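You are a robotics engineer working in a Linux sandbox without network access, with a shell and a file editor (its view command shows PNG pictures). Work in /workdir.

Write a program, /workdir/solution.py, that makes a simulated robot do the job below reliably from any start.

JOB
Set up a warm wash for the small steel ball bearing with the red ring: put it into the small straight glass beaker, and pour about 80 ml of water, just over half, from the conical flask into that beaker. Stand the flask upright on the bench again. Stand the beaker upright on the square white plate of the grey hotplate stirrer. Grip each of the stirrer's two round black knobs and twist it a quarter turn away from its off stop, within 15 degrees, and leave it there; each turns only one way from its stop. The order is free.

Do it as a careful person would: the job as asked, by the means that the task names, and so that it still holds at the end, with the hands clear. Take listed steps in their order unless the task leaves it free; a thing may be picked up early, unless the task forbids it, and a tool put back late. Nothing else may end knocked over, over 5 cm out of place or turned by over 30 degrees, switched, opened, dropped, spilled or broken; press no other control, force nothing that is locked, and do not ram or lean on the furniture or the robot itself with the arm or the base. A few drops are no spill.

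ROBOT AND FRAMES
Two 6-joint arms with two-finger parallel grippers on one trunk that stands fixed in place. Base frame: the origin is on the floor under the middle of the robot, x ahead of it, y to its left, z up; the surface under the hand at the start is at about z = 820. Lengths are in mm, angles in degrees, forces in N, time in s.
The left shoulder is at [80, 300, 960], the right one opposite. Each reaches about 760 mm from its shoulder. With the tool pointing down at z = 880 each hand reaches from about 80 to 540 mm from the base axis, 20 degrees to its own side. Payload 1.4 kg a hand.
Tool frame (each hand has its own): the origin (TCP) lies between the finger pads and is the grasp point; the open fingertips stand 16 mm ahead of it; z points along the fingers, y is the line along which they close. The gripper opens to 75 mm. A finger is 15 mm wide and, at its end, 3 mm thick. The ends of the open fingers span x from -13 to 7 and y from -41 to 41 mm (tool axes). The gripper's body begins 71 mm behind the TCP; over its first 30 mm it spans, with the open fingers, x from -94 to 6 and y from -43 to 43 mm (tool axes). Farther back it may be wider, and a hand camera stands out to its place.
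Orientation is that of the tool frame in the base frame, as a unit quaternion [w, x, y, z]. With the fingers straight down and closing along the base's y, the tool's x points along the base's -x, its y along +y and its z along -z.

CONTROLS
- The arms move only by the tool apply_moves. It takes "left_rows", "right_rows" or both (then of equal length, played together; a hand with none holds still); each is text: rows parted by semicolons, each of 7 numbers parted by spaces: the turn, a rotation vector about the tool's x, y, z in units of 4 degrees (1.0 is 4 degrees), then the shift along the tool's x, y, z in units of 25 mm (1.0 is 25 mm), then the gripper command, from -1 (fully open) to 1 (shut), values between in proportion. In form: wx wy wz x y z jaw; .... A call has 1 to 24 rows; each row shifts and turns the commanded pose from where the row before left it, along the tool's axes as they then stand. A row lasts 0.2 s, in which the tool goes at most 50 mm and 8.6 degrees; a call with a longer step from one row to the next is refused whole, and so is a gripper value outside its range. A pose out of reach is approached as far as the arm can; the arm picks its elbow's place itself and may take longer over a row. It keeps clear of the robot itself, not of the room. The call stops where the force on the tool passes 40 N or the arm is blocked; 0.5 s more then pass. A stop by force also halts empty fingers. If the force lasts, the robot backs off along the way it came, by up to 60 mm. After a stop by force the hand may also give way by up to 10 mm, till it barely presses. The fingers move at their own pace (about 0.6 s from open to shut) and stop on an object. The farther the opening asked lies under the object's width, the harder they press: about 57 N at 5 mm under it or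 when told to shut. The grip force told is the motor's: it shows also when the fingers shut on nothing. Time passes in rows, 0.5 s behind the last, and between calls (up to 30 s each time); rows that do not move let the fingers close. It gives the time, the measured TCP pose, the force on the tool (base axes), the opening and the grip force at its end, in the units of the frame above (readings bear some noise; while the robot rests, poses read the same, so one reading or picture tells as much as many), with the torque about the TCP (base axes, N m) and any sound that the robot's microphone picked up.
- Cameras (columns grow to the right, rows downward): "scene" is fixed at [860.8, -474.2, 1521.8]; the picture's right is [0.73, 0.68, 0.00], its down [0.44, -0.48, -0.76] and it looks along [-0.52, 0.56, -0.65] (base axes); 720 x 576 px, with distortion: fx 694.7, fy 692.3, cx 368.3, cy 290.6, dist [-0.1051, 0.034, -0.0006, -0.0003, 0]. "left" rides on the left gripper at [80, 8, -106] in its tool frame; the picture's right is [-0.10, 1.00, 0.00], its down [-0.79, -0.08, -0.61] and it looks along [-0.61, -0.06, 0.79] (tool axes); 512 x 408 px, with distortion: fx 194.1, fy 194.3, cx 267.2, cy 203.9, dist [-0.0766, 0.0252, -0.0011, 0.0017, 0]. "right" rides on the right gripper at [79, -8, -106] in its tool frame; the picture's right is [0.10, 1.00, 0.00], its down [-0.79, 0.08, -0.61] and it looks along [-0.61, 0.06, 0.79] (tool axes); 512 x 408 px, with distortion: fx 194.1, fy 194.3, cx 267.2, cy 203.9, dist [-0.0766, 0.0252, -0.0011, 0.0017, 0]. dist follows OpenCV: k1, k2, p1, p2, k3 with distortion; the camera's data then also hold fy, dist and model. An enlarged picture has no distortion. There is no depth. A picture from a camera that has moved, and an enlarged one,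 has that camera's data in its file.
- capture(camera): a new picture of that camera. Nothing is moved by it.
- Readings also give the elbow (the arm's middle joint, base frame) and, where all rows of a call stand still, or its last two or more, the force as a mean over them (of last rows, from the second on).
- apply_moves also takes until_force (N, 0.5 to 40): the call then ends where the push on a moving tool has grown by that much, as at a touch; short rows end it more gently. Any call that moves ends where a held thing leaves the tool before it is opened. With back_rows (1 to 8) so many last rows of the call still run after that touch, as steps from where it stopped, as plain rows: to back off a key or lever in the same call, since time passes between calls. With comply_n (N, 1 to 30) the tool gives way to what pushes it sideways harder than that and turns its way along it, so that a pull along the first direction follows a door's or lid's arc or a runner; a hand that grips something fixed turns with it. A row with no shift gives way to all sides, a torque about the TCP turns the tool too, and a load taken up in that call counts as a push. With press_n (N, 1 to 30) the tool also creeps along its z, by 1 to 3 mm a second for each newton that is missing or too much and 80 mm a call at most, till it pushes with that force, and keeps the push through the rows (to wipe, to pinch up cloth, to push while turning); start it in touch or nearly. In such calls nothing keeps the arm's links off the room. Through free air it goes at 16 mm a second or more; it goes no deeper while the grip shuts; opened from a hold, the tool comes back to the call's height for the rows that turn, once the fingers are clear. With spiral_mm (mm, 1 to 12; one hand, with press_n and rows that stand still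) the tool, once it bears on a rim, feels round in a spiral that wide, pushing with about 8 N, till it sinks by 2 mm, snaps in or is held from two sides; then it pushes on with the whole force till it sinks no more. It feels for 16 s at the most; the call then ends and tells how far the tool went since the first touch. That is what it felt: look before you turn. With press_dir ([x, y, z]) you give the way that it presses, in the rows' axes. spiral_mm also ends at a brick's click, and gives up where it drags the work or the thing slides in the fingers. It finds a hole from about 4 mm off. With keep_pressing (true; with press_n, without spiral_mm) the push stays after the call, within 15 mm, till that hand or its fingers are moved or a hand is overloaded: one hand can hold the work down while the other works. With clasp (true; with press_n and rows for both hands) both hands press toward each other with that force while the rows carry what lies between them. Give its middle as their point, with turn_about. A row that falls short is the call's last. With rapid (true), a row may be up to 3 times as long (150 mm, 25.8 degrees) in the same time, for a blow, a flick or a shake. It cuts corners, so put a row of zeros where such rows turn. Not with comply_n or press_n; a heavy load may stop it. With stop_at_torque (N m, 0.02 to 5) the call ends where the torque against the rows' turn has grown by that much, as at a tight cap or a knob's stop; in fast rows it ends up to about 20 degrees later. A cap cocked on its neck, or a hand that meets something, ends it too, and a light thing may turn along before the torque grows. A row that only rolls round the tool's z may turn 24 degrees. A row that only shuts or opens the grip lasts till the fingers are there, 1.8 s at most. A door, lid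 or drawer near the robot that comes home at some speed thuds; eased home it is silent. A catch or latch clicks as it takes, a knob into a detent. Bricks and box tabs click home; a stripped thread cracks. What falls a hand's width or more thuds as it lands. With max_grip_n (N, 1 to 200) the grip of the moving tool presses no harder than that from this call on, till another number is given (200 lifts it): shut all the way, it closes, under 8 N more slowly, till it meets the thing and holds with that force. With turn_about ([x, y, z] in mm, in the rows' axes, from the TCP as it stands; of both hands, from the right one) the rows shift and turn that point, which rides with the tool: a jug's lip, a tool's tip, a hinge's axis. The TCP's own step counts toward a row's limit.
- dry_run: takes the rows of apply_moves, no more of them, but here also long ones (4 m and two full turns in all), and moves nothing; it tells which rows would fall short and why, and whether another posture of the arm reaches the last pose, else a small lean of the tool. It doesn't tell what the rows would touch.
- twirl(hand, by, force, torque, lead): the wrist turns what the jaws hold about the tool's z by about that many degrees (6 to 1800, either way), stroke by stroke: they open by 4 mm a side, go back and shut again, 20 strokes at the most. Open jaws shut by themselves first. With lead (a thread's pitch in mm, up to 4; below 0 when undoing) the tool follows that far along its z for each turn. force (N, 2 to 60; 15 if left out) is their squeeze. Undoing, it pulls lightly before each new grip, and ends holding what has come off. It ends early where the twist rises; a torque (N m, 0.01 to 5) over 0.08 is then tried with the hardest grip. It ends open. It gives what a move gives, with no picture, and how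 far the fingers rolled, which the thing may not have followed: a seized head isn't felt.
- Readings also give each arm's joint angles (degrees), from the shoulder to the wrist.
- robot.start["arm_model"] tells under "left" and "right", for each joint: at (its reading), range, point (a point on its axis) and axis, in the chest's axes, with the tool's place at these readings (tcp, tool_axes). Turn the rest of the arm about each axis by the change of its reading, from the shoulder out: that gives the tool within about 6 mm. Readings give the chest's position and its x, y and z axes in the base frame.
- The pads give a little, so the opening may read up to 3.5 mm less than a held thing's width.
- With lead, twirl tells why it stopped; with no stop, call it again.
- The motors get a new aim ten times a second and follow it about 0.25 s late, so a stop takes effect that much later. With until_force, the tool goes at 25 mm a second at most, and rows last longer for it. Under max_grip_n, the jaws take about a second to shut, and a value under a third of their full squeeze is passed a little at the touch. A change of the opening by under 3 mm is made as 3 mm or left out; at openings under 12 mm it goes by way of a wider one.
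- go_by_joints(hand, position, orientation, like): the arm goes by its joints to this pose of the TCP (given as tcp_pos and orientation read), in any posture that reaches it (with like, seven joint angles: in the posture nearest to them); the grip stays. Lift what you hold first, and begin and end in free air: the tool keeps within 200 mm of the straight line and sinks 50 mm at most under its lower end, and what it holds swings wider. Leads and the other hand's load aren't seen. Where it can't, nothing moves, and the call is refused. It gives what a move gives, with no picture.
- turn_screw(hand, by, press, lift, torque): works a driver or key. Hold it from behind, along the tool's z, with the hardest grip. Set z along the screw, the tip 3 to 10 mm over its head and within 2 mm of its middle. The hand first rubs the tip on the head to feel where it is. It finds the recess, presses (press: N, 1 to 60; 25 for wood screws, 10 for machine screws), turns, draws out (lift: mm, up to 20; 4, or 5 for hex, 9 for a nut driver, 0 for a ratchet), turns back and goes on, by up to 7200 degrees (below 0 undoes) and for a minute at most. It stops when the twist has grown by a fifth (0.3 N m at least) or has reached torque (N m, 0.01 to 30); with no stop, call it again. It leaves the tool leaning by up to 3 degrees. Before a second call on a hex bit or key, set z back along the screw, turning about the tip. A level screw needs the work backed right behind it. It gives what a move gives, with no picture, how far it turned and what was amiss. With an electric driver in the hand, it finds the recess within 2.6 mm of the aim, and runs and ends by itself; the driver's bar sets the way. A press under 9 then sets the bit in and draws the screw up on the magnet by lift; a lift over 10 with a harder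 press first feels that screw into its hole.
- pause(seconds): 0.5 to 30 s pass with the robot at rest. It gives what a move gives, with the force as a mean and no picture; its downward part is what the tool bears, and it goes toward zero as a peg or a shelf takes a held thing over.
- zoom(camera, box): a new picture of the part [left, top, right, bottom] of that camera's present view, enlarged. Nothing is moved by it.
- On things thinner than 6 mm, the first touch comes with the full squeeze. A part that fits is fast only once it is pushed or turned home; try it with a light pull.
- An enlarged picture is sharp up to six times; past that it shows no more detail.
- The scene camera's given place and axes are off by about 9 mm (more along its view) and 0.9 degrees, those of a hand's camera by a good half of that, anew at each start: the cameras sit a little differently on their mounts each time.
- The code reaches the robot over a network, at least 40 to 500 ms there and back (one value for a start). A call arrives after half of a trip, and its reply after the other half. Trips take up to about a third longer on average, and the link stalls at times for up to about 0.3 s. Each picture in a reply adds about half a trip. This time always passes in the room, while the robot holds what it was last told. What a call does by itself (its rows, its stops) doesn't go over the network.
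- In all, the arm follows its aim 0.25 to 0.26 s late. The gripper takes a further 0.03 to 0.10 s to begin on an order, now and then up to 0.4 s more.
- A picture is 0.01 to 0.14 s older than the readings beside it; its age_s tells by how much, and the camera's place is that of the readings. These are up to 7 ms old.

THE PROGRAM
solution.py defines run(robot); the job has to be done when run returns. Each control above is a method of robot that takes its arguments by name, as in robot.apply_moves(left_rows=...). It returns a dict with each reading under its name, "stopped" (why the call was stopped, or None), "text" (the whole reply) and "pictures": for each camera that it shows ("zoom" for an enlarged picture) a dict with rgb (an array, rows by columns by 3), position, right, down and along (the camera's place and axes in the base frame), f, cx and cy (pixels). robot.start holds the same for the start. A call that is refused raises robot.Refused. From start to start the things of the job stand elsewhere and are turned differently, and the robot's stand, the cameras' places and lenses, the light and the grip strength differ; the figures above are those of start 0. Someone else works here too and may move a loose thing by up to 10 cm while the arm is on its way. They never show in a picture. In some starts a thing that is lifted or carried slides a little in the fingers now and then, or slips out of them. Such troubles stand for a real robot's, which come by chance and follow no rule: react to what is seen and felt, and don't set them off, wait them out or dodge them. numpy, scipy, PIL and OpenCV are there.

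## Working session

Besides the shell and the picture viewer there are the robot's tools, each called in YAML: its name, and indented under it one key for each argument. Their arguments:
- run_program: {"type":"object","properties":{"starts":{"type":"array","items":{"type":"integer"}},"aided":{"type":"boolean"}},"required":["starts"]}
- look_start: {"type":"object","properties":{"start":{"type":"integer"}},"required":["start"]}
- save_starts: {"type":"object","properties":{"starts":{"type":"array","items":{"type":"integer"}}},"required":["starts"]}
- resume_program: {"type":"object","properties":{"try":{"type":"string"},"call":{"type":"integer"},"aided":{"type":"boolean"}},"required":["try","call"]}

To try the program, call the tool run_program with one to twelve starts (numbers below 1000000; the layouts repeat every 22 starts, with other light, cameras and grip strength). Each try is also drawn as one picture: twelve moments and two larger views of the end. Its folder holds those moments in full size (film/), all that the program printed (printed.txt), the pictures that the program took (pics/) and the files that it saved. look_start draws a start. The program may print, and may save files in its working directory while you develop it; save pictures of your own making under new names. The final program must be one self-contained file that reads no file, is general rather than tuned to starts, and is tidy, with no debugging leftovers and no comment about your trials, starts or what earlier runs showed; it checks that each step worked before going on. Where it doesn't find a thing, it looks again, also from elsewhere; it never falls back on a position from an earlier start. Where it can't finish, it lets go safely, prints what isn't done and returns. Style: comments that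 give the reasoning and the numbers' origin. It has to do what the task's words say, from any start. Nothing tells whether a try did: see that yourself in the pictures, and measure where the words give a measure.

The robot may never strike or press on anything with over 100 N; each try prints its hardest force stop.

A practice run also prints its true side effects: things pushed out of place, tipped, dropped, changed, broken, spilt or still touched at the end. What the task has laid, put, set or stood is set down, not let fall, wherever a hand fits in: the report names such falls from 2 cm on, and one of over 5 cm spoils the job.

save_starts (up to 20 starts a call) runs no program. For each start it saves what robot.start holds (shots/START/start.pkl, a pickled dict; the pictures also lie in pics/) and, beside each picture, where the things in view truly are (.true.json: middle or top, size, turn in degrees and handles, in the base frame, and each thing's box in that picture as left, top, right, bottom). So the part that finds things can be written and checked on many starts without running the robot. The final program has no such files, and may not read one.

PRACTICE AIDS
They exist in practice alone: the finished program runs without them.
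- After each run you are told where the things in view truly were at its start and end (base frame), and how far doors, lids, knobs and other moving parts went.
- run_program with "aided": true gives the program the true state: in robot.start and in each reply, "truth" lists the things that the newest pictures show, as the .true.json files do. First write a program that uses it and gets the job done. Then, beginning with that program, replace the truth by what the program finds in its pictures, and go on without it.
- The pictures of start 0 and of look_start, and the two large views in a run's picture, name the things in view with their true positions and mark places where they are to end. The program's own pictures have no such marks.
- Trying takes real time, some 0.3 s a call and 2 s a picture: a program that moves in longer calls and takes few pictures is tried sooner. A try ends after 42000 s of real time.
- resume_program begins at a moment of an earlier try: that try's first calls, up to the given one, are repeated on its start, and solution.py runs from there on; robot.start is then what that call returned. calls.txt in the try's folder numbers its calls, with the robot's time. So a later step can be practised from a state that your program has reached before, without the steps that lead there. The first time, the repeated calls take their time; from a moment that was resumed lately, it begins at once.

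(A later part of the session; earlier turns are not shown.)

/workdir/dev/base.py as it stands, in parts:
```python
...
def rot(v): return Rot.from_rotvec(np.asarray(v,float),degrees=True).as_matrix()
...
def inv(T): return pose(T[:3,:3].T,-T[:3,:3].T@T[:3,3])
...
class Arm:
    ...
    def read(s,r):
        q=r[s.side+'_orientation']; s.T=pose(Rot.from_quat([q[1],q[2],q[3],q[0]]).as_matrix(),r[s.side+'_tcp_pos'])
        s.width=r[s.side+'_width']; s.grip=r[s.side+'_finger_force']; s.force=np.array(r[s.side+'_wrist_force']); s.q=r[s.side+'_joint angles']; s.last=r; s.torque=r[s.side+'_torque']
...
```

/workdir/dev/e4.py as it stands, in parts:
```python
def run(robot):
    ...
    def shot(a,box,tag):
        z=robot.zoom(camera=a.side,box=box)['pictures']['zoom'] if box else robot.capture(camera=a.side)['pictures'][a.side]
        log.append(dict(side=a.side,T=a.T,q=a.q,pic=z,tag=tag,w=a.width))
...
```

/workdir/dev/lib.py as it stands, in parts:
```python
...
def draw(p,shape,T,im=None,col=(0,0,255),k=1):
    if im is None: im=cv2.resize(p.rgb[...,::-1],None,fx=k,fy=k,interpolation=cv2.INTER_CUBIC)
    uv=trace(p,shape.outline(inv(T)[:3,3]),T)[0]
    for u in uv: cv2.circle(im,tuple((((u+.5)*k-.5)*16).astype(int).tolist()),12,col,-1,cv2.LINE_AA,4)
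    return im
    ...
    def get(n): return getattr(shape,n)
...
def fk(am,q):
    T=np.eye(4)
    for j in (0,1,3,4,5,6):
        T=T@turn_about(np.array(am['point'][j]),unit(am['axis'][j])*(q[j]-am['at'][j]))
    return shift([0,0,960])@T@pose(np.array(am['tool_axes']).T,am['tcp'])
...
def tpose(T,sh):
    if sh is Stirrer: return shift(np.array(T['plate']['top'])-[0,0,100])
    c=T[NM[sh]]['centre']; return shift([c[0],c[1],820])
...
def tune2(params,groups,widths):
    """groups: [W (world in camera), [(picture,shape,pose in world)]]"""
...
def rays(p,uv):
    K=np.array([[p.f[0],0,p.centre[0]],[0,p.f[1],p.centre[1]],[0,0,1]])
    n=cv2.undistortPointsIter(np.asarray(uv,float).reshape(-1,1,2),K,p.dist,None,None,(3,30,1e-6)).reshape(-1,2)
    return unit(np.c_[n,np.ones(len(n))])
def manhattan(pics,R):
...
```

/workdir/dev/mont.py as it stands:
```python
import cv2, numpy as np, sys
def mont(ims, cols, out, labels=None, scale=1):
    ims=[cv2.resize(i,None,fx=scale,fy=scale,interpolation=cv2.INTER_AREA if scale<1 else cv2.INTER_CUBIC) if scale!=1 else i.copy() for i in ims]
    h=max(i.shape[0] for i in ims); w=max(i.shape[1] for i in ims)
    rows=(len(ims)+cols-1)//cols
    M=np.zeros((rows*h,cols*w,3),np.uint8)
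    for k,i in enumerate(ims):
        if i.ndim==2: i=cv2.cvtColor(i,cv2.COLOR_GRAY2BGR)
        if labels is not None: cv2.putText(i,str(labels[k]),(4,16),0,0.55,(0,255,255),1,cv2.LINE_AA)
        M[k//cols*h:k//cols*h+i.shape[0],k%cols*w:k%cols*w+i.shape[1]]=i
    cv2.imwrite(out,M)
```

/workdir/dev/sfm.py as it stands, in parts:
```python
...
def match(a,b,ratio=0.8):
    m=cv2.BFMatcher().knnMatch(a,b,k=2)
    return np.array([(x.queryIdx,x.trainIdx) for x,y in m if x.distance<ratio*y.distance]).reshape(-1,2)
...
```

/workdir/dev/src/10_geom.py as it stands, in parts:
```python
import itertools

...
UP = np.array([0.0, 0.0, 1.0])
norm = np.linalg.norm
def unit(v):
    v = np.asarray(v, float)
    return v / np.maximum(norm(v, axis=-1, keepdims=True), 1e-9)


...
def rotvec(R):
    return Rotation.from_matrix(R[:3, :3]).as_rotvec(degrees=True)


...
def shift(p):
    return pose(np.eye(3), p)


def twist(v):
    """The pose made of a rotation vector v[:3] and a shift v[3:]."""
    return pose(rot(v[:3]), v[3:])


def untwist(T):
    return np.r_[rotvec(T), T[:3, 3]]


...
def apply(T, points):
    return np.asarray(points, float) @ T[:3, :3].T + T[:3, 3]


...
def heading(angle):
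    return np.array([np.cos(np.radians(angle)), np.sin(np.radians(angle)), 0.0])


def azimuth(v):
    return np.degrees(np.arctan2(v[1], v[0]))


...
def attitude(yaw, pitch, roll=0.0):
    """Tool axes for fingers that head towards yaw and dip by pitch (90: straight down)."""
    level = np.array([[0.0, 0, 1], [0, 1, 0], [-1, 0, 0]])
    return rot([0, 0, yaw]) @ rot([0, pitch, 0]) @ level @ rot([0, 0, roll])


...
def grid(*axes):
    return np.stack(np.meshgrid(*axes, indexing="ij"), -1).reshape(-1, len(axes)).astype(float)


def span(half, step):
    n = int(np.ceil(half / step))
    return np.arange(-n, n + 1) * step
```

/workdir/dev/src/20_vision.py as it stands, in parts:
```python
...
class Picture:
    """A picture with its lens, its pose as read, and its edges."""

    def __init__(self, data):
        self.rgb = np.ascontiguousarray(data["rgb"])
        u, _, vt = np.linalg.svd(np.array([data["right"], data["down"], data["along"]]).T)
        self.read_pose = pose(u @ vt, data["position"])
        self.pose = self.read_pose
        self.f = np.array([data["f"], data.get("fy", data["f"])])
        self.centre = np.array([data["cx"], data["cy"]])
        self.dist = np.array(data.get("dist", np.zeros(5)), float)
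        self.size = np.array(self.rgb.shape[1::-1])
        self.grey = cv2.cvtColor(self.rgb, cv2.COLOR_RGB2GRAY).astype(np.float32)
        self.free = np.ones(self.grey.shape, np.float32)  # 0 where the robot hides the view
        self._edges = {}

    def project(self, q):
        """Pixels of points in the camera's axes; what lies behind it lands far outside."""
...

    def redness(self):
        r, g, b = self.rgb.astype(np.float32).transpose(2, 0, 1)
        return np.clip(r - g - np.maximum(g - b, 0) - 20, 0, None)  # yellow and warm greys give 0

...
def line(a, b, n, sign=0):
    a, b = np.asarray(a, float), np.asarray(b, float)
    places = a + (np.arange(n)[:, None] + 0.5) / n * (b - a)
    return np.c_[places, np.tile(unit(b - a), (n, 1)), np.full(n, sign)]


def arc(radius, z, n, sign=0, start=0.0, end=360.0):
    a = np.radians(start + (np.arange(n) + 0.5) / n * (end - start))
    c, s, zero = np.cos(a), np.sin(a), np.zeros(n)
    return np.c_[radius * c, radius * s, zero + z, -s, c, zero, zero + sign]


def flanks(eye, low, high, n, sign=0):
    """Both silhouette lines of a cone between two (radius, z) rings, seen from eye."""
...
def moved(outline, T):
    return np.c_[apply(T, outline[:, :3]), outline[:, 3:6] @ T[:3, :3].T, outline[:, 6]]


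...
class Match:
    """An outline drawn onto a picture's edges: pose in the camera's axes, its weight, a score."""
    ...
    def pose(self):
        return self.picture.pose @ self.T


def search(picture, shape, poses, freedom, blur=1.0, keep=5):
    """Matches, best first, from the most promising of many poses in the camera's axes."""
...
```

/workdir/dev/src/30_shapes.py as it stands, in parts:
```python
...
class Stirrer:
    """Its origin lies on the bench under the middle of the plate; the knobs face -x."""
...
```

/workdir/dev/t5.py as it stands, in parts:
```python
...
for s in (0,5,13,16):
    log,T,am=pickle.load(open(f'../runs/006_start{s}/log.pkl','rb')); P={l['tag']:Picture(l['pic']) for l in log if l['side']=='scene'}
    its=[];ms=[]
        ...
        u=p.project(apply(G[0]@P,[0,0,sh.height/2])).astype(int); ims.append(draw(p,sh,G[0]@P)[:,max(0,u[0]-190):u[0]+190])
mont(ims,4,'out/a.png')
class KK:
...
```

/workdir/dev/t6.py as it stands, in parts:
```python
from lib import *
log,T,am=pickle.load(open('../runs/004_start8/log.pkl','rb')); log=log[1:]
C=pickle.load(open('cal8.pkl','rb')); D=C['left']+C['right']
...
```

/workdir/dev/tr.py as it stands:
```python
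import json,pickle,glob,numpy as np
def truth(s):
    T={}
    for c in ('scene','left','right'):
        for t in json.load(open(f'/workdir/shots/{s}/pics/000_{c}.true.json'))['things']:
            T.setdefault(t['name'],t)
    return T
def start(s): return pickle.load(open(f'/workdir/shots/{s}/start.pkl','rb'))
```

```bash
cd /workdir/dev; cat > t7.py <<'E'
from lib import *
C=pickle.load(open('cal8.pkl','rb'))
for side,D in C.items():
  am=D[0]['am']
  for d in D:
    K=np.array([-110,0,85.]); d['pos']=apply(d['S'],K)-d['R']@apply(d['M'],K)
  for name,sg in dict(cam=[30,1e-3,1e-3],base=[5,30,1e-3],flex=[5,1e-3,3],all=[30,30,3]).items():
    def res(x):
        r=[x/np.r_[[5]*6,[2]*3,[sg[0]]*3,[sg[1]]*3,[sg[2]]*3]]; E=[]
        for d in D:
            q=np.array(d['q']); e1=np.radians(90-q[1]); e2=e1-np.radians(q[3]-13.8); e3=e2-np.radians(13.8+q[4])
            dq=np.insert(x[:6],2,0); dq[1]+=x[15]*(np.cos(e1)+.6*np.cos(e2)+.2*np.cos(e3)); dq[3]+=x[16]*(.6*np.cos(e2)+.2*np.cos(e3)); dq[4]+=x[17]*np.cos(e3)
            Cm=shift(x[12:15])@fk(am,q+dq)@inv(fk(am,q))@d['cam']@twist(x[6:12]); e=np.r_[rotvec(d['R']@Cm[:3,:3].T),d['pos']-Cm[:3,3]]; E.append(e); r.append(e/[.2,.2,.2,1.5,1.5,1.5])
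        res.E=np.array(E); return np.concatenate(r)
    x=least_squares(res,np.zeros(18),max_nfev=10).x; res(x); print(side,name,x.round(1),'rms',np.sqrt((res.E**2).mean(0)))
E
python3 t7.py
```

```text
left cam [  1.7  -1.8   3.1  -6.5   1.9   0.2  -0.4  -0.3   0.2  -3.5  11.5 -17.9  -0.   -0.   -0.    0.   -0.   -0. ] rms [0.26 0.49 0.27 2.35 3.08 3.3 ]
left base [  0.1  -0.3   0.3  -5.4   0.9  -0.8  -0.4  -0.5   0.   -0.2   0.6  -4.1 -27.1  -0.4   4.6   0.   -0.   -0. ] rms [0.1  0.18 0.22 0.94 0.94 0.82]
left flex [  1.8  -2.9   2.9  -4.7   2.    0.8  -0.3  -0.6   0.6  -2.2  10.1 -16.7  -0.   -0.   -0.    0.9   0.2  -2.3] rms [0.36 0.39 0.24 2.07 2.9  2.55]
left all [  0.2  -1.   -0.6  -4.3   1.   -0.7  -0.3  -0.5  -0.   -0.4   2.2  -5.9 -23.8  -1.4   1.    0.4   1.   -1. ] rms [0.1  0.14 0.22 0.89 0.87 0.77]
right cam [ 1.5 -0.  -0.1 -0.3  2.9 -2.  -0.5  0.1 -0.5 -2.3  0.3 -5.4 -0.   0.  -0.  -0.  -0.   0. ] rms [0.34 0.23 0.26 1.59 2.12 0.86]
right base [ 0.6 -0.  -0.1 -0.5  2.4 -3.3 -0.5 -0.3  0.2 -2.6 -1.8 -3.  -5.8  5.5  2.2 -0.   0.   0. ] rms [0.23 0.15 0.23 1.36 1.36 0.63]
right flex [ 1.5  0.1  0.5 -0.3  2.9 -2.4 -0.5 -0.2 -0.1 -1.4  0.3 -5.3 -0.   0.  -0.  -0.2 -0.9 -0. ] rms [0.33 0.24 0.26 1.62 2.07 0.91]
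right all [ 0.6  0.3  0.2 -0.4  2.4 -2.5 -0.5  0.2 -0.4 -4.4 -2.2 -2.7 -6.6  5.1  3.1 -0.3 -0.4 -0.3] rms [0.23 0.15 0.23 1.32 1.36 0.65]
```

```bash
cd /workdir/dev
cat > t8.py <<'E'
from lib import *
log,T,am=pickle.load(open('../runs/005_start8/log.pkl','rb'))
# (picture, side sign, name, pixel)
O=[(0,1,'A',(421.9,110.5)),(0,1,'B',(432.6,110.5)),(0,1,'K',(483.1,171.9)),(0,1,'D',(418.1,150.1)),(0,-1,'A',(112.9,137.)),(0,-1,'B',(101.6,138)),(0,-1,'K',(54.4,204.9)),(0,-1,'D',(123.4,175.4)),
(2,-1,'A',(182.4,131.4)),(2,-1,'B',(171.9,132)),(2,-1,'K',(135.1,198.6)),(2,-1,'D',(190.1,169.9)),(2,1,'A',(348.4,117.4)),(2,1,'B',(359.,117.5)),(2,1,'K',(400.1,182.6)),(2,1,'D',(348.4,158)),
(4,1,'K',(297.1,190.9)),(4,-1,'K',(233.9,193)),(4,1,'B',(272,124)),(4,-1,'B',(257.5,125))]
P={i:Picture(log[i]['zoom']) for i in (0,2,4)}; C=inv(P[0].read_pose)@log[0]['T']; N='ABKD'
def res(x):
    r=[x[12:15]/.5,x[15:]/[.01,9,.01],[x[1]*10,x[10]*10]]
    for i,s,n,uv in O:
        v=x[3*N.index(n):][:3]; r.append(P[i].project(apply(C@twist(x[12:]),[v[0],s*(v[1]+log[i]['w']/2),v[2]]))-uv)
    return np.concatenate(r)
o=least_squares(res,np.zeros(18)); print(o.x.reshape(-1,3),np.abs(o.fun).max())
C=C@twist(o.x[12:])
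for i,s,uv,ax,val in [(0,1,(425.4,221.9),1,37.5),(0,1,(434.6,281.9),1,37.5),(0,-1,(124.9,233.6),1,-37.5),(0,-1,(123.9,281.9),1,-37.5),(0,-1,(-.4,256.9),0,6),(2,-1,(60.6,281.9),0,6),(2,1,(488.4,264.9),0,6),(4,1,(372.4,281.9),0,6)]:
    d=inv(C)[:3,:3]@rays(P[i],uv)[0]; e=inv(C)[:3,3]; v=e+d*(val-e[ax])/d[ax]; v[1]=s*v[1]-log[i]['w']/2; print(v)
mont([log[13]['zoom']['rgb'][::-1,::-1,::-1][130:330,130:330],log[15]['zoom']['rgb'][::-1,::-1,::-1][105:305,50:320]],2,'out/a.png',scale=3)
E
python3 t8.py
```

```text
[[ 5.67  0.02 20.87]
 [ 7.2   1.89 18.07]
 [ 6.54  6.65 -7.19]
 [-5.81  0.01 20.95]
 [-0.    0.    0.1 ]
 [-0.    1.8   0.  ]] 3.059957953211665
[-18.67   0.05   9.03]
[-26.61   0.05  -3.8 ]
[-16.28   0.05   9.96]
[-23.13   0.05  -0.34]
[  6.    13.66 -21.36]
[  6.    17.09 -29.36]
[  6.    17.46 -32.22]
[  6.    17.73 -34.41]
```

View /workdir/dev/out/a.png

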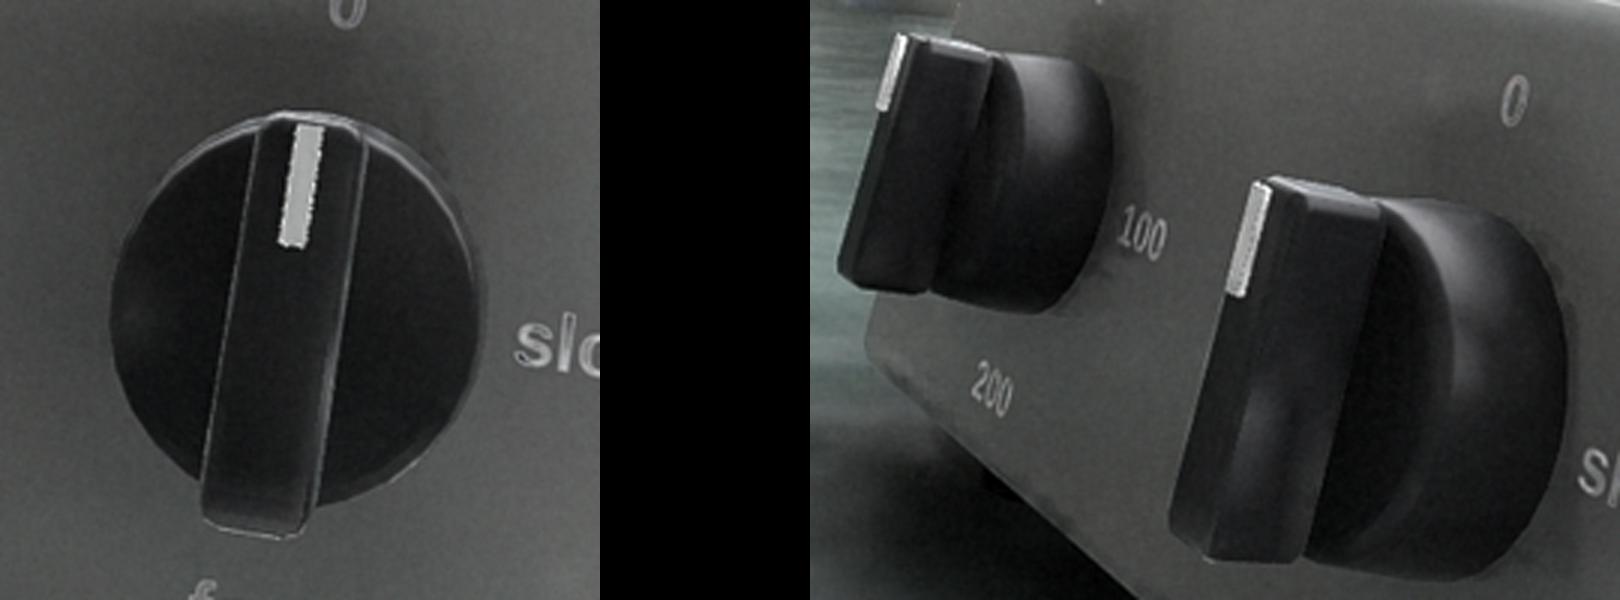

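```bash
cd /workdir/dev; cat > t9.py <<'E'
from lib import *
class Fing:
    name='f'; red=False; height=-30; w=75
    V=np.array([(6,17.3,-31),(6.5,6.65,-7.2),(6.3,2.2,19.5),(6,0,20.5),(-5.8,0,21),(-17.5,0,9.5),(-25,0,-2)])
    @classmethod
    def outline(c,eye):
        return np.vstack([line(*((c.V[i:i+2]+[0,c.w/2,0])*[1,s,1]),n,-s) for s in (1,-1) for i,n in enumerate((12,16,6,10,6,6))])
X=[]
for s in range(40):
    d=tr.start(s)
    for side in ('left','right'):
        p=Picture(d['pictures'][side]); q=d[side+'_orientation']; T=pose(Rotation.from_quat(q[1:]+q[:1]).as_matrix(),d[side+'_tcp_pos']); C=inv(p.pose)@T
        G=grid(span(14,1.5),span(14,1.5),span(16,4)); Q=np.tile(C,(len(G),1,1)); Q[:,:3,3]+=G
        m=search(p,Fing,Q,[.4,.4,.6,10,10,10],blur=1,keep=2)[0]; X.append(np.r_[m.score,untwist(inv(C)@m.T)])
X=np.array(X); print(np.sort(X[:,0])[:8],X.mean(0),X.std(0),X[16:18],sep='\n')
log,T,am=pickle.load(open('../runs/005_start8/log.pkl','rb'))
ims=[]
for i in (0,6):
    p=Picture(log[i]['zoom']); C=inv(p.pose)@log[i]['T']; m=Match(p,Fing,C@twist(X[16+i//6,1:]),[.4,.4,.6,10,10,10],5); print(m.score,untwist(inv(C)@m.T)); ims.append(draw(p,Fing,m.T))
class KK:
    name='k'; red=False; height=28.; r0=17.5; r1=16.; skirt=13.; bar=4.5; len=16.5; m0=6.; m1=16.; mh=1.15
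    @classmethod
    def outline(c,eye):
        out=[]
        for k in Stirrer.knobs:
            e=apply(inv(k),eye); near=azimuth(e); cs=[[x,y*c.mh,c.height] for x,y in ((c.m0,-1),(c.m1,-1),(c.m1,1),(c.m0,1))]
            o=[line(cs[i-1],cs[i],n,1) for i,n in enumerate((4,8,4,8))]+[arc(c.r0,0.5,30,-1,near-85,near+85)]
            if unit(e)[2]<.9: o+=[flanks(e,(c.r0,1),(c.r1,c.skirt),6,-1)]
            else: o+=[arc(c.r1,c.skirt,20,-1,near+100,near+260)]
            out.append(moved(np.vstack(o),k))
        return np.vstack(out)
groups=[]
for i in (13,15):
    p=Picture(log[i]['zoom']); pf=Picture(log[i-1]['zoom']); R,H=manhattan([pf],rot([-3.2,-1.8,.8])@p.pose[:3,:3]); print(rotvec(R@p.pose[:3,:3].T))
    S=tpose(T,Stirrer); G=grid(span(21,3),span(20,1),span(20,1)); Q=np.tile(S,(len(G),1,1)); Q[:,:3,3]+=G
    m=search(pf,KK,inv(pose(R,p.pose[:3,3]))@Q,[.3,.3,.3,10,10,10],blur=1)[0]; print(m.score); groups.append([m.T,[(p,KK,np.eye(4)),(pf,KK,np.eye(4))]])
tune2([(KK,n) for n in 'height r0 r1 m0 m1 mh'.split()],groups,[4]*5+[2.5]*5+[1.5]*6)
for G in groups: ims.append(draw(G[1][0][0],KK,G[0])[::-1,::-1]); print(rotvec(inv(G[0])@inv(G[1][0][0].pose)))
mont(ims,4,'out/a.png')
E
python3 t9.py
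```

```text
[0.46 0.46 0.51 0.59 0.97 0.97 0.97 0.97]
[ 0.96  0.02 -0.09  0.03  1.14  0.27 -7.14]
[0.11 0.21 0.17 0.26 4.46 3.53 4.97]
[[ 0.99 -0.04  0.    0.09 -0.01  1.52  0.3 ]
 [ 0.99 -0.08  0.09  0.2  -0.55  2.54 -4.02]]
0.9739586500488249 [-0.04 -0.05  0.12 -0.22  1.66  0.9 ]
0.961919631314528 [-0.18  0.06  0.14 -0.67  2.79 -3.76]
[-3.26 -1.79  0.62]
0.716361374680228
[-2.39 -3.1   0.47]
0.6509717313056341
{'k': [0.6, 0.58]}
KK.height=26.72 KK.r0=16.72 KK.r1=15.60 KK.m0=5.49 KK.m1=15.88 KK.mh=1.35
[-3.45 -5.38 -0.54]
[-2.55 -3.64  0.41]
```

View /workdir/dev/out/a.png

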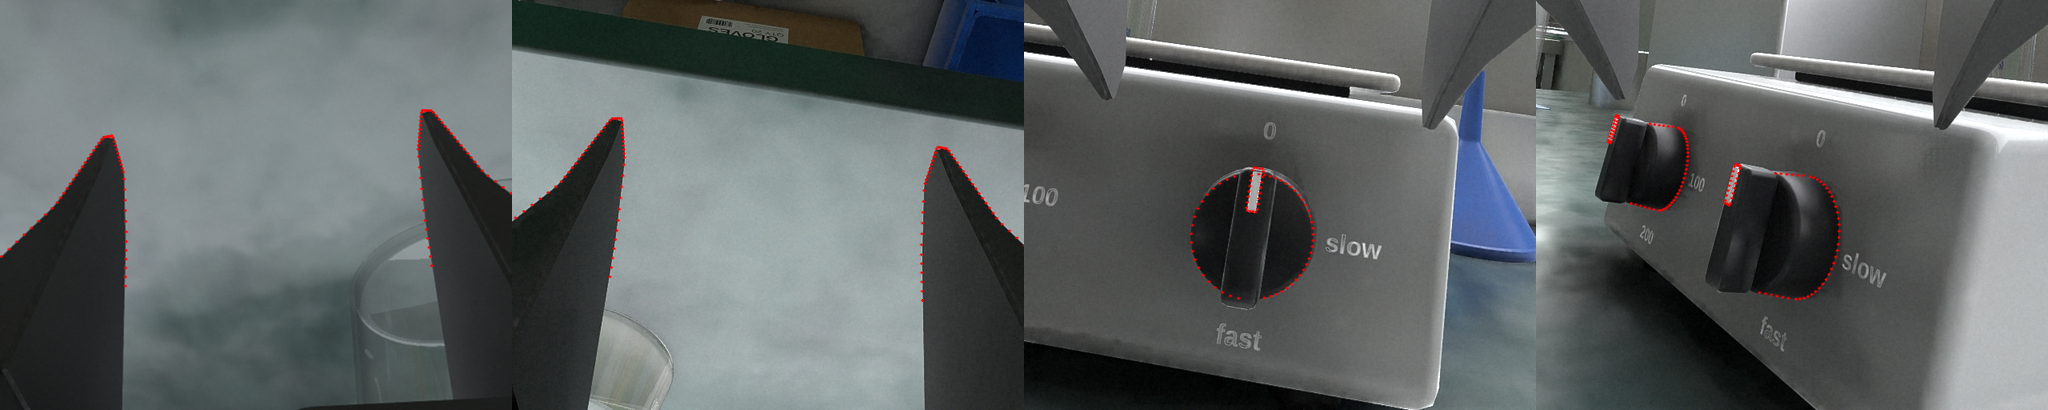

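```bash
cd /workdir/dev; cat > src/15_kin.py <<'E'

# ---------------------------------------------------------------- the arms' build
# Lengths from robot.start["arm_model"]. The angles used here: the base's heading, the
# elevations of upper arm, forearm and wrist link, the wrist's yaw, and the roll.

SIDES = {"left": 1, "right": -1}
SHOULDER, UPPER_ARM, FOREARM, WRIST_LINK = 20.0, 264.0, 252.2, 74.0
TCP_FROM_WRIST = np.array([44.0, 0.0, 166.3])
HAND_CAMERA = np.array([80.0, 0.0, -106.0])
OPEN = 75.0


def arm_base(side):
    return np.array([60.0, 300.0 * SIDES[side], 960.0])


def joints(side, T):
    """The angles that bring the tool to T; the arm is straight where T is out of reach."""
    x, z = T[:3, 0], T[:3, 2]
    wrist = T[:3, 3] - T[:3, :3] @ TCP_FROM_WRIST - arm_base(side)
    ahead = unit(wrist * [1, 1, 0])
    aside = np.array([-ahead[1], ahead[0], 0.0])
    link, yaw = np.arctan2(z[2], z @ ahead), np.arcsin(np.clip(z @ aside, -1, 1))
    along, across = np.cos(link) * ahead + np.sin(link) * UP, np.cos(link) * UP - np.sin(link) * ahead
    roll = np.arctan2(x @ (np.cos(yaw) * aside - np.sin(yaw) * along), -x @ across)
    out, up = (wrist - WRIST_LINK * along) @ ahead - SHOULDER, wrist[2] - WRIST_LINK * along[2]
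    far, slope = np.clip(np.hypot(out, up), 20, UPPER_ARM + FOREARM - 1e-3), np.arctan2(up, out)
    upper = slope + np.arccos((UPPER_ARM ** 2 + far ** 2 - FOREARM ** 2) / (2 * UPPER_ARM * far))
    fore = slope - np.arccos((FOREARM ** 2 + far ** 2 - UPPER_ARM ** 2) / (2 * FOREARM * far))
    return np.degrees([np.arctan2(ahead[1], ahead[0]), upper, fore, link, yaw, roll])


def links(side, q):
    """The tool's pose, and the places of shoulder, elbow, forearm's end, wrist and its motor."""
    ahead, angles = heading(q[0]), np.radians([0, q[1], q[2], q[3], q[3] + 90])[:, None]
    lengths = np.array([[SHOULDER], [UPPER_ARM], [FOREARM], [WRIST_LINK], [50.0]])
    places = arm_base(side) + np.cumsum(lengths * (np.cos(angles) * ahead + np.sin(angles) * UP), 0)
    R = attitude(q[0], -q[3]) @ rot([-q[4], 0, 0]) @ rot([0, 0, q[5]])
    return pose(R, places[3] + R @ TCP_FROM_WRIST), places


def joint_margin(q):
    """Degrees left to the nearest end of a joint's range (arm_model) or to a straight elbow."""
    bend, dip = q[1] - q[2], q[2] - q[3] - 13.8  # the forearm is cranked by 13.8 degrees
    return min(q[1] + 28, 178 - q[1], bend - 6, 161 - bend, 88 - abs(dip), 80 - abs(q[4]), 118 - abs(q[5]))


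def hand_balls(width):
    """Balls (x, y, z, radius) in the tool's axes that cover fingers, body, motor and camera."""
    finger = [(2, 1, 12, 4), (-9, 1, 12, 4), (2, 3, -10, 5), (-19, 3, -8, 5), (-1, 7, -30, 8), (-29, 7, -30, 8),
              (-6, 13, -56, 13), (-35, 13, -56, 13), (-62, 10, -66, 12)]
    return np.array([(x, s * (width / 2 + y), z, r) for x, y, z, r in finger for s in (1, -1)]
                    + [(x, y, -87, 17) for x in (-10, -44, -78) for y in (-28, 0, 28)]
                    + [(-44, 0, z, 31) for z in (-125, -160, -195)]
                    + [(10, 0, -128, 8), (35, 0, -124, 8), (60, 0, -119, 10)]
                    + [(86, y, -114, 15) for y in (-8, 8)], float)


def arm_balls(places):
    """Balls along upper arm and forearm, and on the wrist's motor."""
    share = np.linspace(0, 1, 6)[:, None]
    middles = np.vstack([places[0] + share * (places[1] - places[0]),
                         places[1] + share * (places[2] - places[1]), places[4]])
    return np.c_[middles, np.full(len(middles), 40.0)]

E
cat > src/30_shapes.py <<'E'

# ---------------------------------------------------------------- the things
# Sizes are those of the things themselves: a 6004 bearing, 250 ml glassware, a 180 mm plate.
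# The origin of each lies under its middle, z up. scale is the number of pixels to a mm at
# which its edges are best matched, and sure the score from which a match is believed.

class Round:
    """Something that is the same all round; profile lists (z, radius) of the room it takes."""
    red, scale, sure = False, 1.4, 0.42
    freedom = [1.0, 1.0, 0.1, 20, 20, 3]

    @classmethod
    def distance(cls, points):
        z, radius = np.transpose(cls.profile)
        out = np.c_[norm(points[:, :2], axis=1) - np.interp(points[:, 2], z, radius), points[:, 2] - cls.height]
        return norm(np.maximum(out, 0), axis=1) + np.minimum(out.max(1), 0)

    @classmethod
    def skin(cls):
        return np.vstack([arc(radius, z, 12)[:, :3] for z, radius in cls.profile])


class Bearing(Round):
    name, red, scale, sure = "bearing", True, 3.0, 0.45
    radius, height = 21.0, 12.0
    profile = [(0, radius), (height, radius)]

    @staticmethod
    def outline(eye):
        return np.vstack([arc(12.6, 11.5, 30, -1), arc(17.7, 11.5, 40, 1)])  # the red ring


class Beaker(Round):
    name = "beaker"
    radius, height, bore, floor = 35.0, 95.0, 33.4, 1.5
    profile = [(0, radius), (47, radius), (height, radius + 1)]
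    rim, rim_z, wall, foot, foot_z = 34.8, 94.0, 34.0, 33.0, 0.0

    @classmethod
    def outline(cls, eye):
        return np.vstack([arc(cls.rim, cls.rim_z, 70), arc(cls.foot, cls.foot_z, 40),
                          flanks(eye, (cls.wall, 5), (cls.wall, 90), 24)])


class Flask(Round):
    name = "flask"
    radius, height, neck = 42.0, 145.0, 17.0
    profile = [(0, radius), (8, radius), (58, 29.5), (107, neck), (height, neck + 2)]
    rim, rim_z, wall, shoulder, belly, foot, foot_z = 17.8, 143.5, 15.8, 107.0, 41.0, 41.0, 3.0

    @classmethod
    def outline(cls, eye):
        front = azimuth(eye)
        return np.vstack([arc(cls.rim, cls.rim_z, 40), arc(cls.foot, cls.foot_z, 36, 0, front - 85, front + 85),
                          flanks(eye, (cls.belly, 8), (cls.wall, cls.shoulder), 28),
                          flanks(eye, (cls.wall, cls.shoulder), (cls.wall, 140), 10)])


class Jug(Round):
    name = "measuring jug"
    radius, height = 60.0, 145.0
    profile = [(0, 108), (height, 108)]  # with the handle, whichever way it points
    rim, rim_z, wall, low, foot, foot_z = 59.0, 144.0, 58.5, 48.0, 47.0, 1.0

    @classmethod
    def outline(cls, eye):
        return np.vstack([arc(cls.rim, cls.rim_z, 70), arc(cls.foot, cls.foot_z, 40),
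                          flanks(eye, (cls.low, 5), (cls.wall, 140), 24)])


class Knob:
    """A round skirt with a bar across it; z points out of the panel, x along the white pointer."""
    name, red, scale, sure = "knob", False, 3.0, 0.55
    radius, skirt, height, bar = 17.0, 13.5, 27.0, 9.0
    freedom = [1, 1, 20, 4, 4, 4]

    @classmethod
    def pointer(cls):
        corners = [[x, y, cls.height] for x, y in ((5.6, -1.4), (16.2, -1.4), (16.2, 1.4), (5.6, 1.4))]
        return np.vstack([line(corners[i - 1], corners[i], n, 1) for i, n in enumerate((4, 10, 2, 10))])

    @classmethod
    def outline(cls, eye):
        return np.vstack([cls.pointer(), arc(16.5, 6, 12, -1, 30, 150), arc(16.5, 6, 12, -1, 210, 330)])


class Stirrer:
    """Its origin lies on the bench under the middle of the plate; the knobs face -x."""
    name, red, scale, sure = "stirrer", False, 1.3, 0.7
    radius, height, half = 90.0, 100.0, 88.7
    edge_z = 98.5
    freedom = [8, 8, 8, 40, 40, 40]
    # The panel leans back by 8.6 degrees; at the off stop a pointer stands upright.
    knobs = [pose(rot([0, 8.6 - 90, 0]), [-146.0, y, 48.0]) for y in (45.0, -45.0)]

    @classmethod
    def outline(cls, eye):
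        parts = []
        for angle in (0, 90, 180, 270):
            middle, along = heading(angle) * cls.half + UP * cls.edge_z, heading(angle + 90) * (cls.half - 5)
            parts.append(line(middle - along, middle + along, 24, 1))
        parts += [moved(Knob.pointer(), knob) for knob in cls.knobs if unit(apply(inv(knob), eye))[2] > 0.45]
        return np.vstack(parts)

    @classmethod
    def distance(cls, points):
        def box(middle, half):
            out = abs(points - middle) - half
            return norm(np.maximum(out, 0), axis=1) + np.minimum(out.max(1), 0)
        on_knobs = [apply(inv(knob), points) for knob in cls.knobs]
        parts = [np.maximum(box([-16, 0, 0], [136, 100, 86]), on_knobs[0][:, 2]), box([0, 0, 0], [90, 90, 100])]
        for local in on_knobs:
            out = np.c_[norm(local[:, :2], axis=1) - cls.radius, abs(local[:, 2]) - cls.height]
            parts.append(norm(np.maximum(out, 0), axis=1))
        return np.min(parts, 0)

    @staticmethod
    def skin():
        return np.vstack([grid([-90, 90], [-90, 90], [100]), grid([-173], [-62, 62], [35])])


class Fingers:
    """The tips of the open fingers, dark against the bench, in the tool's axes."""
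    name, red, sure, height = "fingers", False, 0.7, -30.0
    freedom = [0.5, 0.5, 0.6, 15, 15, 15]
    # Round one finger, from its back over the tip to its sloping edge; y counts from the pad.
    corners = np.array([(7, 17.3, -38), (7.5, 6.65, -14.2), (7.3, 2.2, 12.5), (7, 0, 13.5),
                        (-4.8, 0, 14), (-16.5, 0, 2.5), (-24, 0, -9)])

    @classmethod
    def outline(cls, eye):
        return np.vstack([line(*(cls.corners[i:i + 2] + [0, OPEN / 2, 0]) * [1, side, 1], n, -side)
                          for side in (1, -1) for i, n in enumerate((12, 16, 6, 10, 6, 6))])

    @classmethod
    def hulls(cls, width):
        """Convex pieces of the gripper that hide the view of its own camera."""
        root = np.vstack([cls.corners[[0, 1, 6]], grid([7, -55], [0, 30], [-66])])
        return [(piece + [0, width / 2, 0]) * [1, side, 1] for piece in (cls.corners[1:], root)
                for side in (1, -1)] + [grid([-4, -90], [-55, 55], [-68, -105])]

E
cat > src/40_survey.py <<'E'

# ---------------------------------------------------------------- where everything truly is

class Survey:
    """One least-squares estimate of the cameras' mounts, the arms' errors and the things' places.

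    The hands lie up to 6 degrees from where they are read, which is 5 cm at the far side of
    the bench. Each sighting of a thing of known size ties a camera to that thing; together they
    give an offset for each joint, the error of the TCP at its first place and the mounts.
    """

    def __init__(self, first_poses):
        self.values, self.priors, self.sightings = {}, {}, []
        self.first = {side: joints(side, T) for side, T in first_poses.items()}
        for side in SIDES:  # the sigmas follow the robot's data sheet
            self.add(side, np.zeros(9), [0.6, 0.6, 0.8, 3.5, 3.5, 3.5, 4, 4, 4])
            self.add(side + " camera", np.zeros(6), [0.4, 0.4, 0.4, 4, 4, 5])
        self.add("scene camera", np.zeros(6), [0.8, 0.8, 0.8, 8, 8, 14])
        self.add("bench", [820.0], [2.0])

    def add(self, key, value, sigma):
        self.values[key] = np.array(value, float)
        self.priors[key] = (np.array(value, float), np.array(sigma, float))

    def error(self, side, q):
        """What turns the tool's pose as read at the angles q into the true one."""
        v = self.values[side]
        offsets = np.r_[v[0], np.cumsum(v[1:4]), v[4:6]]
        first = links(side, self.first[side] + offsets)[0] - links(side, self.first[side])[0]
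        return shift(v[6:] - first[:3, 3]) @ links(side, q + offsets)[0] @ inv(links(side, q)[0])

    def true_pose(self, side, read):
        return self.error(side, joints(side, read)) @ read

    def read_angles(self, side, true):
        v = self.values[side]
        offsets = np.r_[v[0], np.cumsum(v[1:4]), v[4:6]]
        first = links(side, self.first[side] + offsets)[0] - links(side, self.first[side])[0]
        return joints(side, shift(first[:3, 3] - v[6:]) @ true) - offsets

    def camera(self, picture):
        T = picture.read_pose @ twist(self.values[picture.camera + " camera"])
        return self.error(picture.camera, picture.angles) @ T if picture.camera in SIDES else T

    def place(self, key):
        x, y, z, yaw = self.values[key]
        return pose(rot([0, 0, yaw]), [x, y, z + self.values["bench"][0]])

    def note(self, match, key, tilt, depth):
        """Add a sighting. Beside the edges' noise it errs by tilt and by a share of its distance."""
        eye = inv(match.T)[:3, 3]
        spread = np.diag(np.square([tilt] * 3 + [0.3 if key is None else 0.6 + 0.003 * norm(eye)] * 3))
        spread[3:, 3:] += np.outer(eye, eye) * depth ** 2
        weight = np.linalg.solve(np.eye(6) + match.weight @ spread, match.weight)
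        values, vectors = np.linalg.eigh((weight + weight.T) / 2)
        p = match.picture
        view = SimpleNamespace(camera=p.camera, read_pose=p.read_pose, angles=p.angles, tool=p.tool)
        self.sightings.append((view, key, inv(match.T), (vectors * np.sqrt(np.maximum(values, 0))).T))

    def misfit(self, sighting):
        view, key, seen, weight = sighting  # no key: the hand's own fingers were seen
        thing = self.place(key) if key else self.error(view.camera, view.angles) @ view.tool
        return weight @ untwist(seen @ inv(self.camera(view)) @ thing)

    def solve(self, rounds=2):
        """Gauss-Newton steps, in which a sighting that fits badly counts for less."""
        ends = np.cumsum([len(v) for v in self.values.values()])
        columns = {key: np.arange(end - len(v), end) for (key, v), end in zip(self.values.items(), ends)}
        mean, sigma = (np.concatenate(part) for part in zip(*self.priors.values()))
        for _ in range(rounds):
            H = np.diag(sigma ** -2)
            g = (np.concatenate(list(self.values.values())) - mean) / sigma ** 2
            for sighting in self.sightings:
                camera, miss = sighting[0].camera, self.misfit(sighting)
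                J = np.zeros((6, len(g)))
                for key in {camera, camera + " camera", "bench", sighting[1]} & set(self.values):
                    for i, column in enumerate(columns[key]):
                        self.values[key][i] += 0.01
                        J[:, column] = (self.misfit(sighting) - miss) / 0.01
                        self.values[key][i] -= 0.01
                trust = min(1.0, 4.0 / max(norm(miss), 1e-6))
                H += trust * J.T @ J
                g += trust * J.T @ miss
            step = np.linalg.solve(H, g)
            for key, value in self.values.items():
                value -= step[columns[key]]

E
sed -i 's/^import itertools$/import itertools\nfrom types import SimpleNamespace/' src/10_geom.py
python3 - <<'E'
s=open('src/20_vision.py').read()
s=s.replace('''    def __init__(self, data):
        self.rgb = np.ascontiguousarray(data["rgb"])
''','''    def __init__(self, data, camera="scene", tool=None, shrink=1.0):
        self.camera, self.tool = camera, tool
        self.angles = None if tool is None else joints(camera, tool)
        self.rgb = np.ascontiguousarray(data["rgb"])
        full = np.array(self.rgb.shape[1::-1])
        self.size = np.round(full * min(shrink, 1.0)).astype(int)
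        self.rgb = cv2.resize(self.rgb, tuple(self.size.tolist()), interpolation=cv2.INTER_AREA)
''').replace('''        self.f = np.array([data["f"], data.get("fy", data["f"])])
        self.centre = np.array([data["cx"], data["cy"]])
''','''        self.f = np.array([data["f"], data.get("fy", data["f"])]) * self.size / full
        self.centre = (np.array([data["cx"], data["cy"]]) + 0.5) * self.size / full - 0.5
''').replace('''        self.size = np.array(self.rgb.shape[1::-1])
        self.grey''','''        self.grey''').replace('''    def redness(self):''','''    def pixels(self, points):
        return self.project(apply(inv(self.pose), points))

    def hide(self, points):
        """Mask the convex hull of points in the base frame, with a margin of a degree."""
        hull = cv2.convexHull(self.pixels(points).astype(np.int32))
        cv2.fillConvexPoly(self.free, hull, 0)
        cv2.polylines(self.free, [hull], True, 0, int(4 + 0.02 * self.f[0]))

    def hide_balls(self, balls):
        for middle, radius in zip(apply(inv(self.pose), balls[:, :3]), balls[:, 3]):
            if middle[2] > 0.5 * norm(middle):
                size = self.f[0] * (radius + 4) * norm(middle) / middle[2] ** 2
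                cv2.circle(self.free, tuple(self.project(middle).astype(int).tolist()), int(size), 0, -1)

    def redness(self):''')
open('src/20_vision.py','w').write(s)
E
cat > t10.py <<'E'
from lib import *
import time
rng=np.random.default_rng(0)
T=pose(attitude(20,35,50),[450,-100,950]); print(abs(links('right',joints('right',T))[0]-T).max(),joints('right',T))
def find(p,S):
    T0=inv(p.pose)@S; d=unit(apply(T0,[-70,0,80])); a=unit(np.cross(d,[0,1,0])); b=np.cross(d,a); st=np.degrees(5/p.f[0])
    pans=np.array([twist(np.r_[a*u+b*v,0,0,0]) for u,v in grid(span(10,st),span(10,st))])
    rest=np.array([twist(np.r_[d*r,d*s]) for r,s in grid(span(6,3),span(30,15))])
    return search(p,Stirrer,(pans[:,None]@rest@T0).reshape(-1,4,4),Stirrer.freedom,blur=3,keep=8)[0]
sets=[]
log,T,am=pickle.load(open('../runs/004_start8/log.pkl','rb')); l5=pickle.load(open('../runs/005_start8/log.pkl','rb'))[0]
sets.append(([dict(l,pic=l['zoom'],tag='fing') for l in (l5[0],l5[6])]+[dict(l,pic=l['zoom'],tag='cal') for l in log[1:]],T))
for s in (0,13,16):
    log,T,am=pickle.load(open(f'../runs/006_start{s}/log.pkl','rb')); sets.append(([l for l in log if l['side']!='scene'],T))
for log,T in sets:
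    for l in log:
        p=Picture(l['pic'],l['side'],l['T'])
        if l['tag']=='fing':
            C=inv(p.pose)@l['T']; G=grid(span(15,1),span(15,1),span(18,3)); Q=np.tile(C,(len(G),1,1)); Q[:,:3,3]+=G
            l['m']=search(p,Fingers,Q,Fingers.freedom,blur=2.5,keep=3)[0]
        else: l['m']=find(p,tpose(T,Stirrer))
    print([round(float(l['m'].score),2) for l in log])
for ez,hf in ((100,88.7),(98.5,88.7),(97,88.7),(95.5,88.7),(97,89.5),(97,88)):
  Stirrer.edge_z=ez; Stirrer.half=hf; print(ez,hf)
  for log,T in sets:
    S=Survey({l['side']:l['T'] for l in log if l['tag']=='fing'}); tp=tpose(T,Stirrer)[:3,3]; S.add('st',[tp[0]+10,tp[1]-10,0,0],[50,50,.01,5])
    for l in log:
        m=l['m']
        if l['tag']=='fing': S.note(m,None,.3,.003)
        else: S.note(Match(m.picture,Stirrer,m.T,Stirrer.freedom,5),'st',.4,.005)
    t=time.time(); S.solve(6); print('  ',S.place('st')[:3,3]-tp,S.values['st'][3].round(2),np.mean([norm(S.misfit(s)) for s in S.sightings]).round(2),S.values['left'].round(1),S.values['right'].round(1),round(time.time()-t,1))
E
python3 t10.py
```

```text
5.684341886080802e-14 [ 23.79  87.96 -26.56 -35.06  -3.1   52.17]
[0.97, 0.96, 0.95, 0.96, 0.96, 0.85, 0.92, 0.95, 0.94, 0.97, 0.96, 0.95, 0.95, 0.95, 0.96, 0.86, 0.93, 0.95, 0.94, 0.96, 0.94, 0.95]
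[0.97, 0.95, 0.84, 0.91, 0.9, 0.89, 0.9, 0.93, 0.93]
[0.96, 0.97, 0.9, 0.93, 0.92, 0.92, 0.94, 0.94, 0.96]
[0.96, 0.96, 0.93, 0.91, 0.91, 0.91, 0.93, 0.95, 0.96]
100 88.7
   [ 0.89 -2.   -0.26] -0.22 1.09 [-0.2  0.   0.4  5.2  0.8  1.1  0.8  1.6 -0.4] [ 0.3  0.3  0.1  0.4 -2.3 -3.  -0.7 -1.7  1.5] 0.8
   [1.93 0.64 0.89] -0.12 1.62 [-0.  -0.  -0.2 -3.5  0.   1.6 -0.2  0.4 -1.2] [-0.   0.2 -0.1 -1.6 -0.6 -1.7  0.2 -0.5 -2.3] 0.3
   [ 0.59 -0.97  0.51] -0.1 1.0 [-0.  -0.2 -0.2 -4.2  0.4  0.6  0.  -0.3 -1.6] [ 0.   0.3  0.  -3.   0.6  3.8  0.   0.2 -0.4] 0.3
   [ 0.13 -1.29  0.46] -0.19 1.02 [ 0.   0.1  0.   1.   0.2  2.   0.2  0.7 -0.5] [ 0.1  0.4 -0.1 -0.1  0.2 -0.5 -0.1 -0.8 -1.3] 0.3
98.5 88.7
   [ 0.47 -1.93 -0.01] -0.22 1.08 [-0.2  0.   0.4  5.1  0.8  1.   0.8  1.4 -0.9] [ 0.3  0.2  0.1  0.4 -2.2 -2.9 -0.7 -1.5  0.9] 0.8
   [0.88 0.1  0.82] -0.3 1.72 [-0.1 -0.  -0.2 -3.6 -0.1  1.7 -0.3  0.2 -1.8] [-0.   0.1 -0.1 -1.7 -0.3 -1.4  0.4 -0.3 -1.5] 0.3
   [-0.03 -1.01  0.35] -0.17 1.03 [-0.  -0.2 -0.3 -4.3  0.3  0.7  0.1 -0.6 -2. ] [ 0.   0.1 -0.  -3.1  0.6  3.9 -0.   0.6  0.6] 0.3
   [-0.43 -0.66  0.72] -0.07 1.12 [ 0.   0.   0.   1.   0.3  1.9  0.2  0.3 -0.8] [ 0.   0.4 -0.1 -0.1  0.4 -0.6 -0.1 -0.4 -2. ] 0.4
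97 88.7
   [ 0.39 -1.85  0.33] -0.22 1.11 [-0.2  0.   0.5  5.   0.8  1.   0.8  1.3 -1.6] [ 0.3  0.2  0.1  0.4 -2.2 -2.9 -0.8 -1.3  0.3] 0.8
   [1.13 0.97 0.64] 0.07 1.92 [-0.1 -0.  -0.2 -3.8  0.1  1.4 -0.7 -0.4 -2.4] [-0.1 -0.  -0.2 -1.9 -0.2 -1.8  0.7  0.3 -0.2] 0.3
   [ 0.06 -1.26 -0.05] -0.27 0.87 [-0.  -0.2 -0.3 -4.4  0.3  0.7  0.2 -0.8 -2. ] [ 0.1 -0.2 -0.1 -3.1  0.4  4.  -0.1  0.8  2.2] 0.3
   [-0.01 -0.97  0.7 ] -0.07 1.5 [-0.   0.1  0.1  0.9  0.4  1.9 -0.4  0.5 -1.5] [-0.   0.3 -0.2 -0.2  0.6 -0.5  0.4 -0.5 -1.3] 0.3
95.5 88.7
   [ 0.85 -1.94  0.41] -0.28 1.35 [-0.2 -0.   0.5  5.   0.8  1.   0.7  1.3 -2.1] [ 0.3  0.1  0.1  0.3 -2.2 -2.8 -0.7 -1.4  0.5] 0.8
   [1.44 1.28 0.77] 0.13 2.12 [-0.1 -0.  -0.2 -3.8  0.2  1.4 -0.8 -0.7 -2.9] [-0.1 -0.2 -0.3 -1.7 -0.2 -1.8  0.8  0.6 -0.1] 0.4
   [ 0.79 -1.02 -1.02] -0.18 0.91 [-0.1 -0.2 -0.2 -5.2  0.4  0.2 -0.2 -1.   2.6] [-0.  -0.5 -0.2 -3.   0.5  3.9  0.3  0.9  1.5] 0.3
   [ 0.76 -0.9   0.48] -0.03 1.54 [-0.   0.   0.   0.8  0.4  1.9 -0.3  0.3 -2.1] [-0.  -0.2 -0.3 -0.1  0.5 -0.6  0.4 -0.3  0.2] 0.4
97 89.5
   [ 1.1  -1.94  0.46] -0.27 1.36 [-0.2  0.2  0.5  5.   0.8  1.   0.8  1.9 -2.2] [ 0.3  0.2  0.1  0.4 -2.2 -2.7 -0.7 -2.   0.4] 0.8
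   [ 1.99 -0.58  0.44] -0.5 1.92 [-0.   0.  -0.2 -3.7 -0.3  1.8  0.2  0.5 -2.9] [ 0.1 -0.3 -0.3 -1.6 -0.7 -1.2 -0.1 -0.6  1.2] 0.3
   [ 0.94 -1.53 -0.79] -0.44 1.41 [-0.  -0.1 -0.2 -5.   0.2  0.4 -0.1 -0.   2.4] [-0.  -0.2 -0.2 -3.   0.8  4.3  0.1 -0.   0.7] 0.3
   [ 1.13 -0.55  0.74] -0.14 1.72 [ 0.   0.1  0.1  0.9  0.3  1.9 -0.2  1.3 -2.1] [ 0.   0.3 -0.3  0.   0.6 -0.4  0.3 -1.3 -0.9] 0.3
97 88
   [-0.36 -1.87  0.12] -0.22 0.97 [-0.2 -0.1  0.4  5.   0.7  1.   0.9  0.8 -1.1] [ 0.3  0.1  0.1  0.3 -2.2 -2.9 -0.8 -0.9  0.7] 0.8
   [0.66 0.77 0.82] -0.01 1.71 [-0.1 -0.1 -0.2 -3.8  0.1  1.5 -0.6 -0.8 -1.8] [-0.1 -0.  -0.1 -1.9 -0.3 -1.8  0.7  0.7 -1.5] 0.3
   [-0.48 -0.95  0.35] -0.16 0.94 [-0.1 -0.2 -0.3 -4.5  0.3  0.7  0.1 -1.3 -1.5] [ 0.  -0.1 -0.  -3.2  0.5  3.9 -0.   1.2  0.1] 0.3
   [-0.77 -0.92  0.81] 0.01 0.97 [-0.1  0.   0.   0.8  0.4  1.9 -0.2 -0.3 -0.9] [-0.   0.3  0.  -0.4  0.4 -0.7  0.2  0.2 -2.4] 0.3
```

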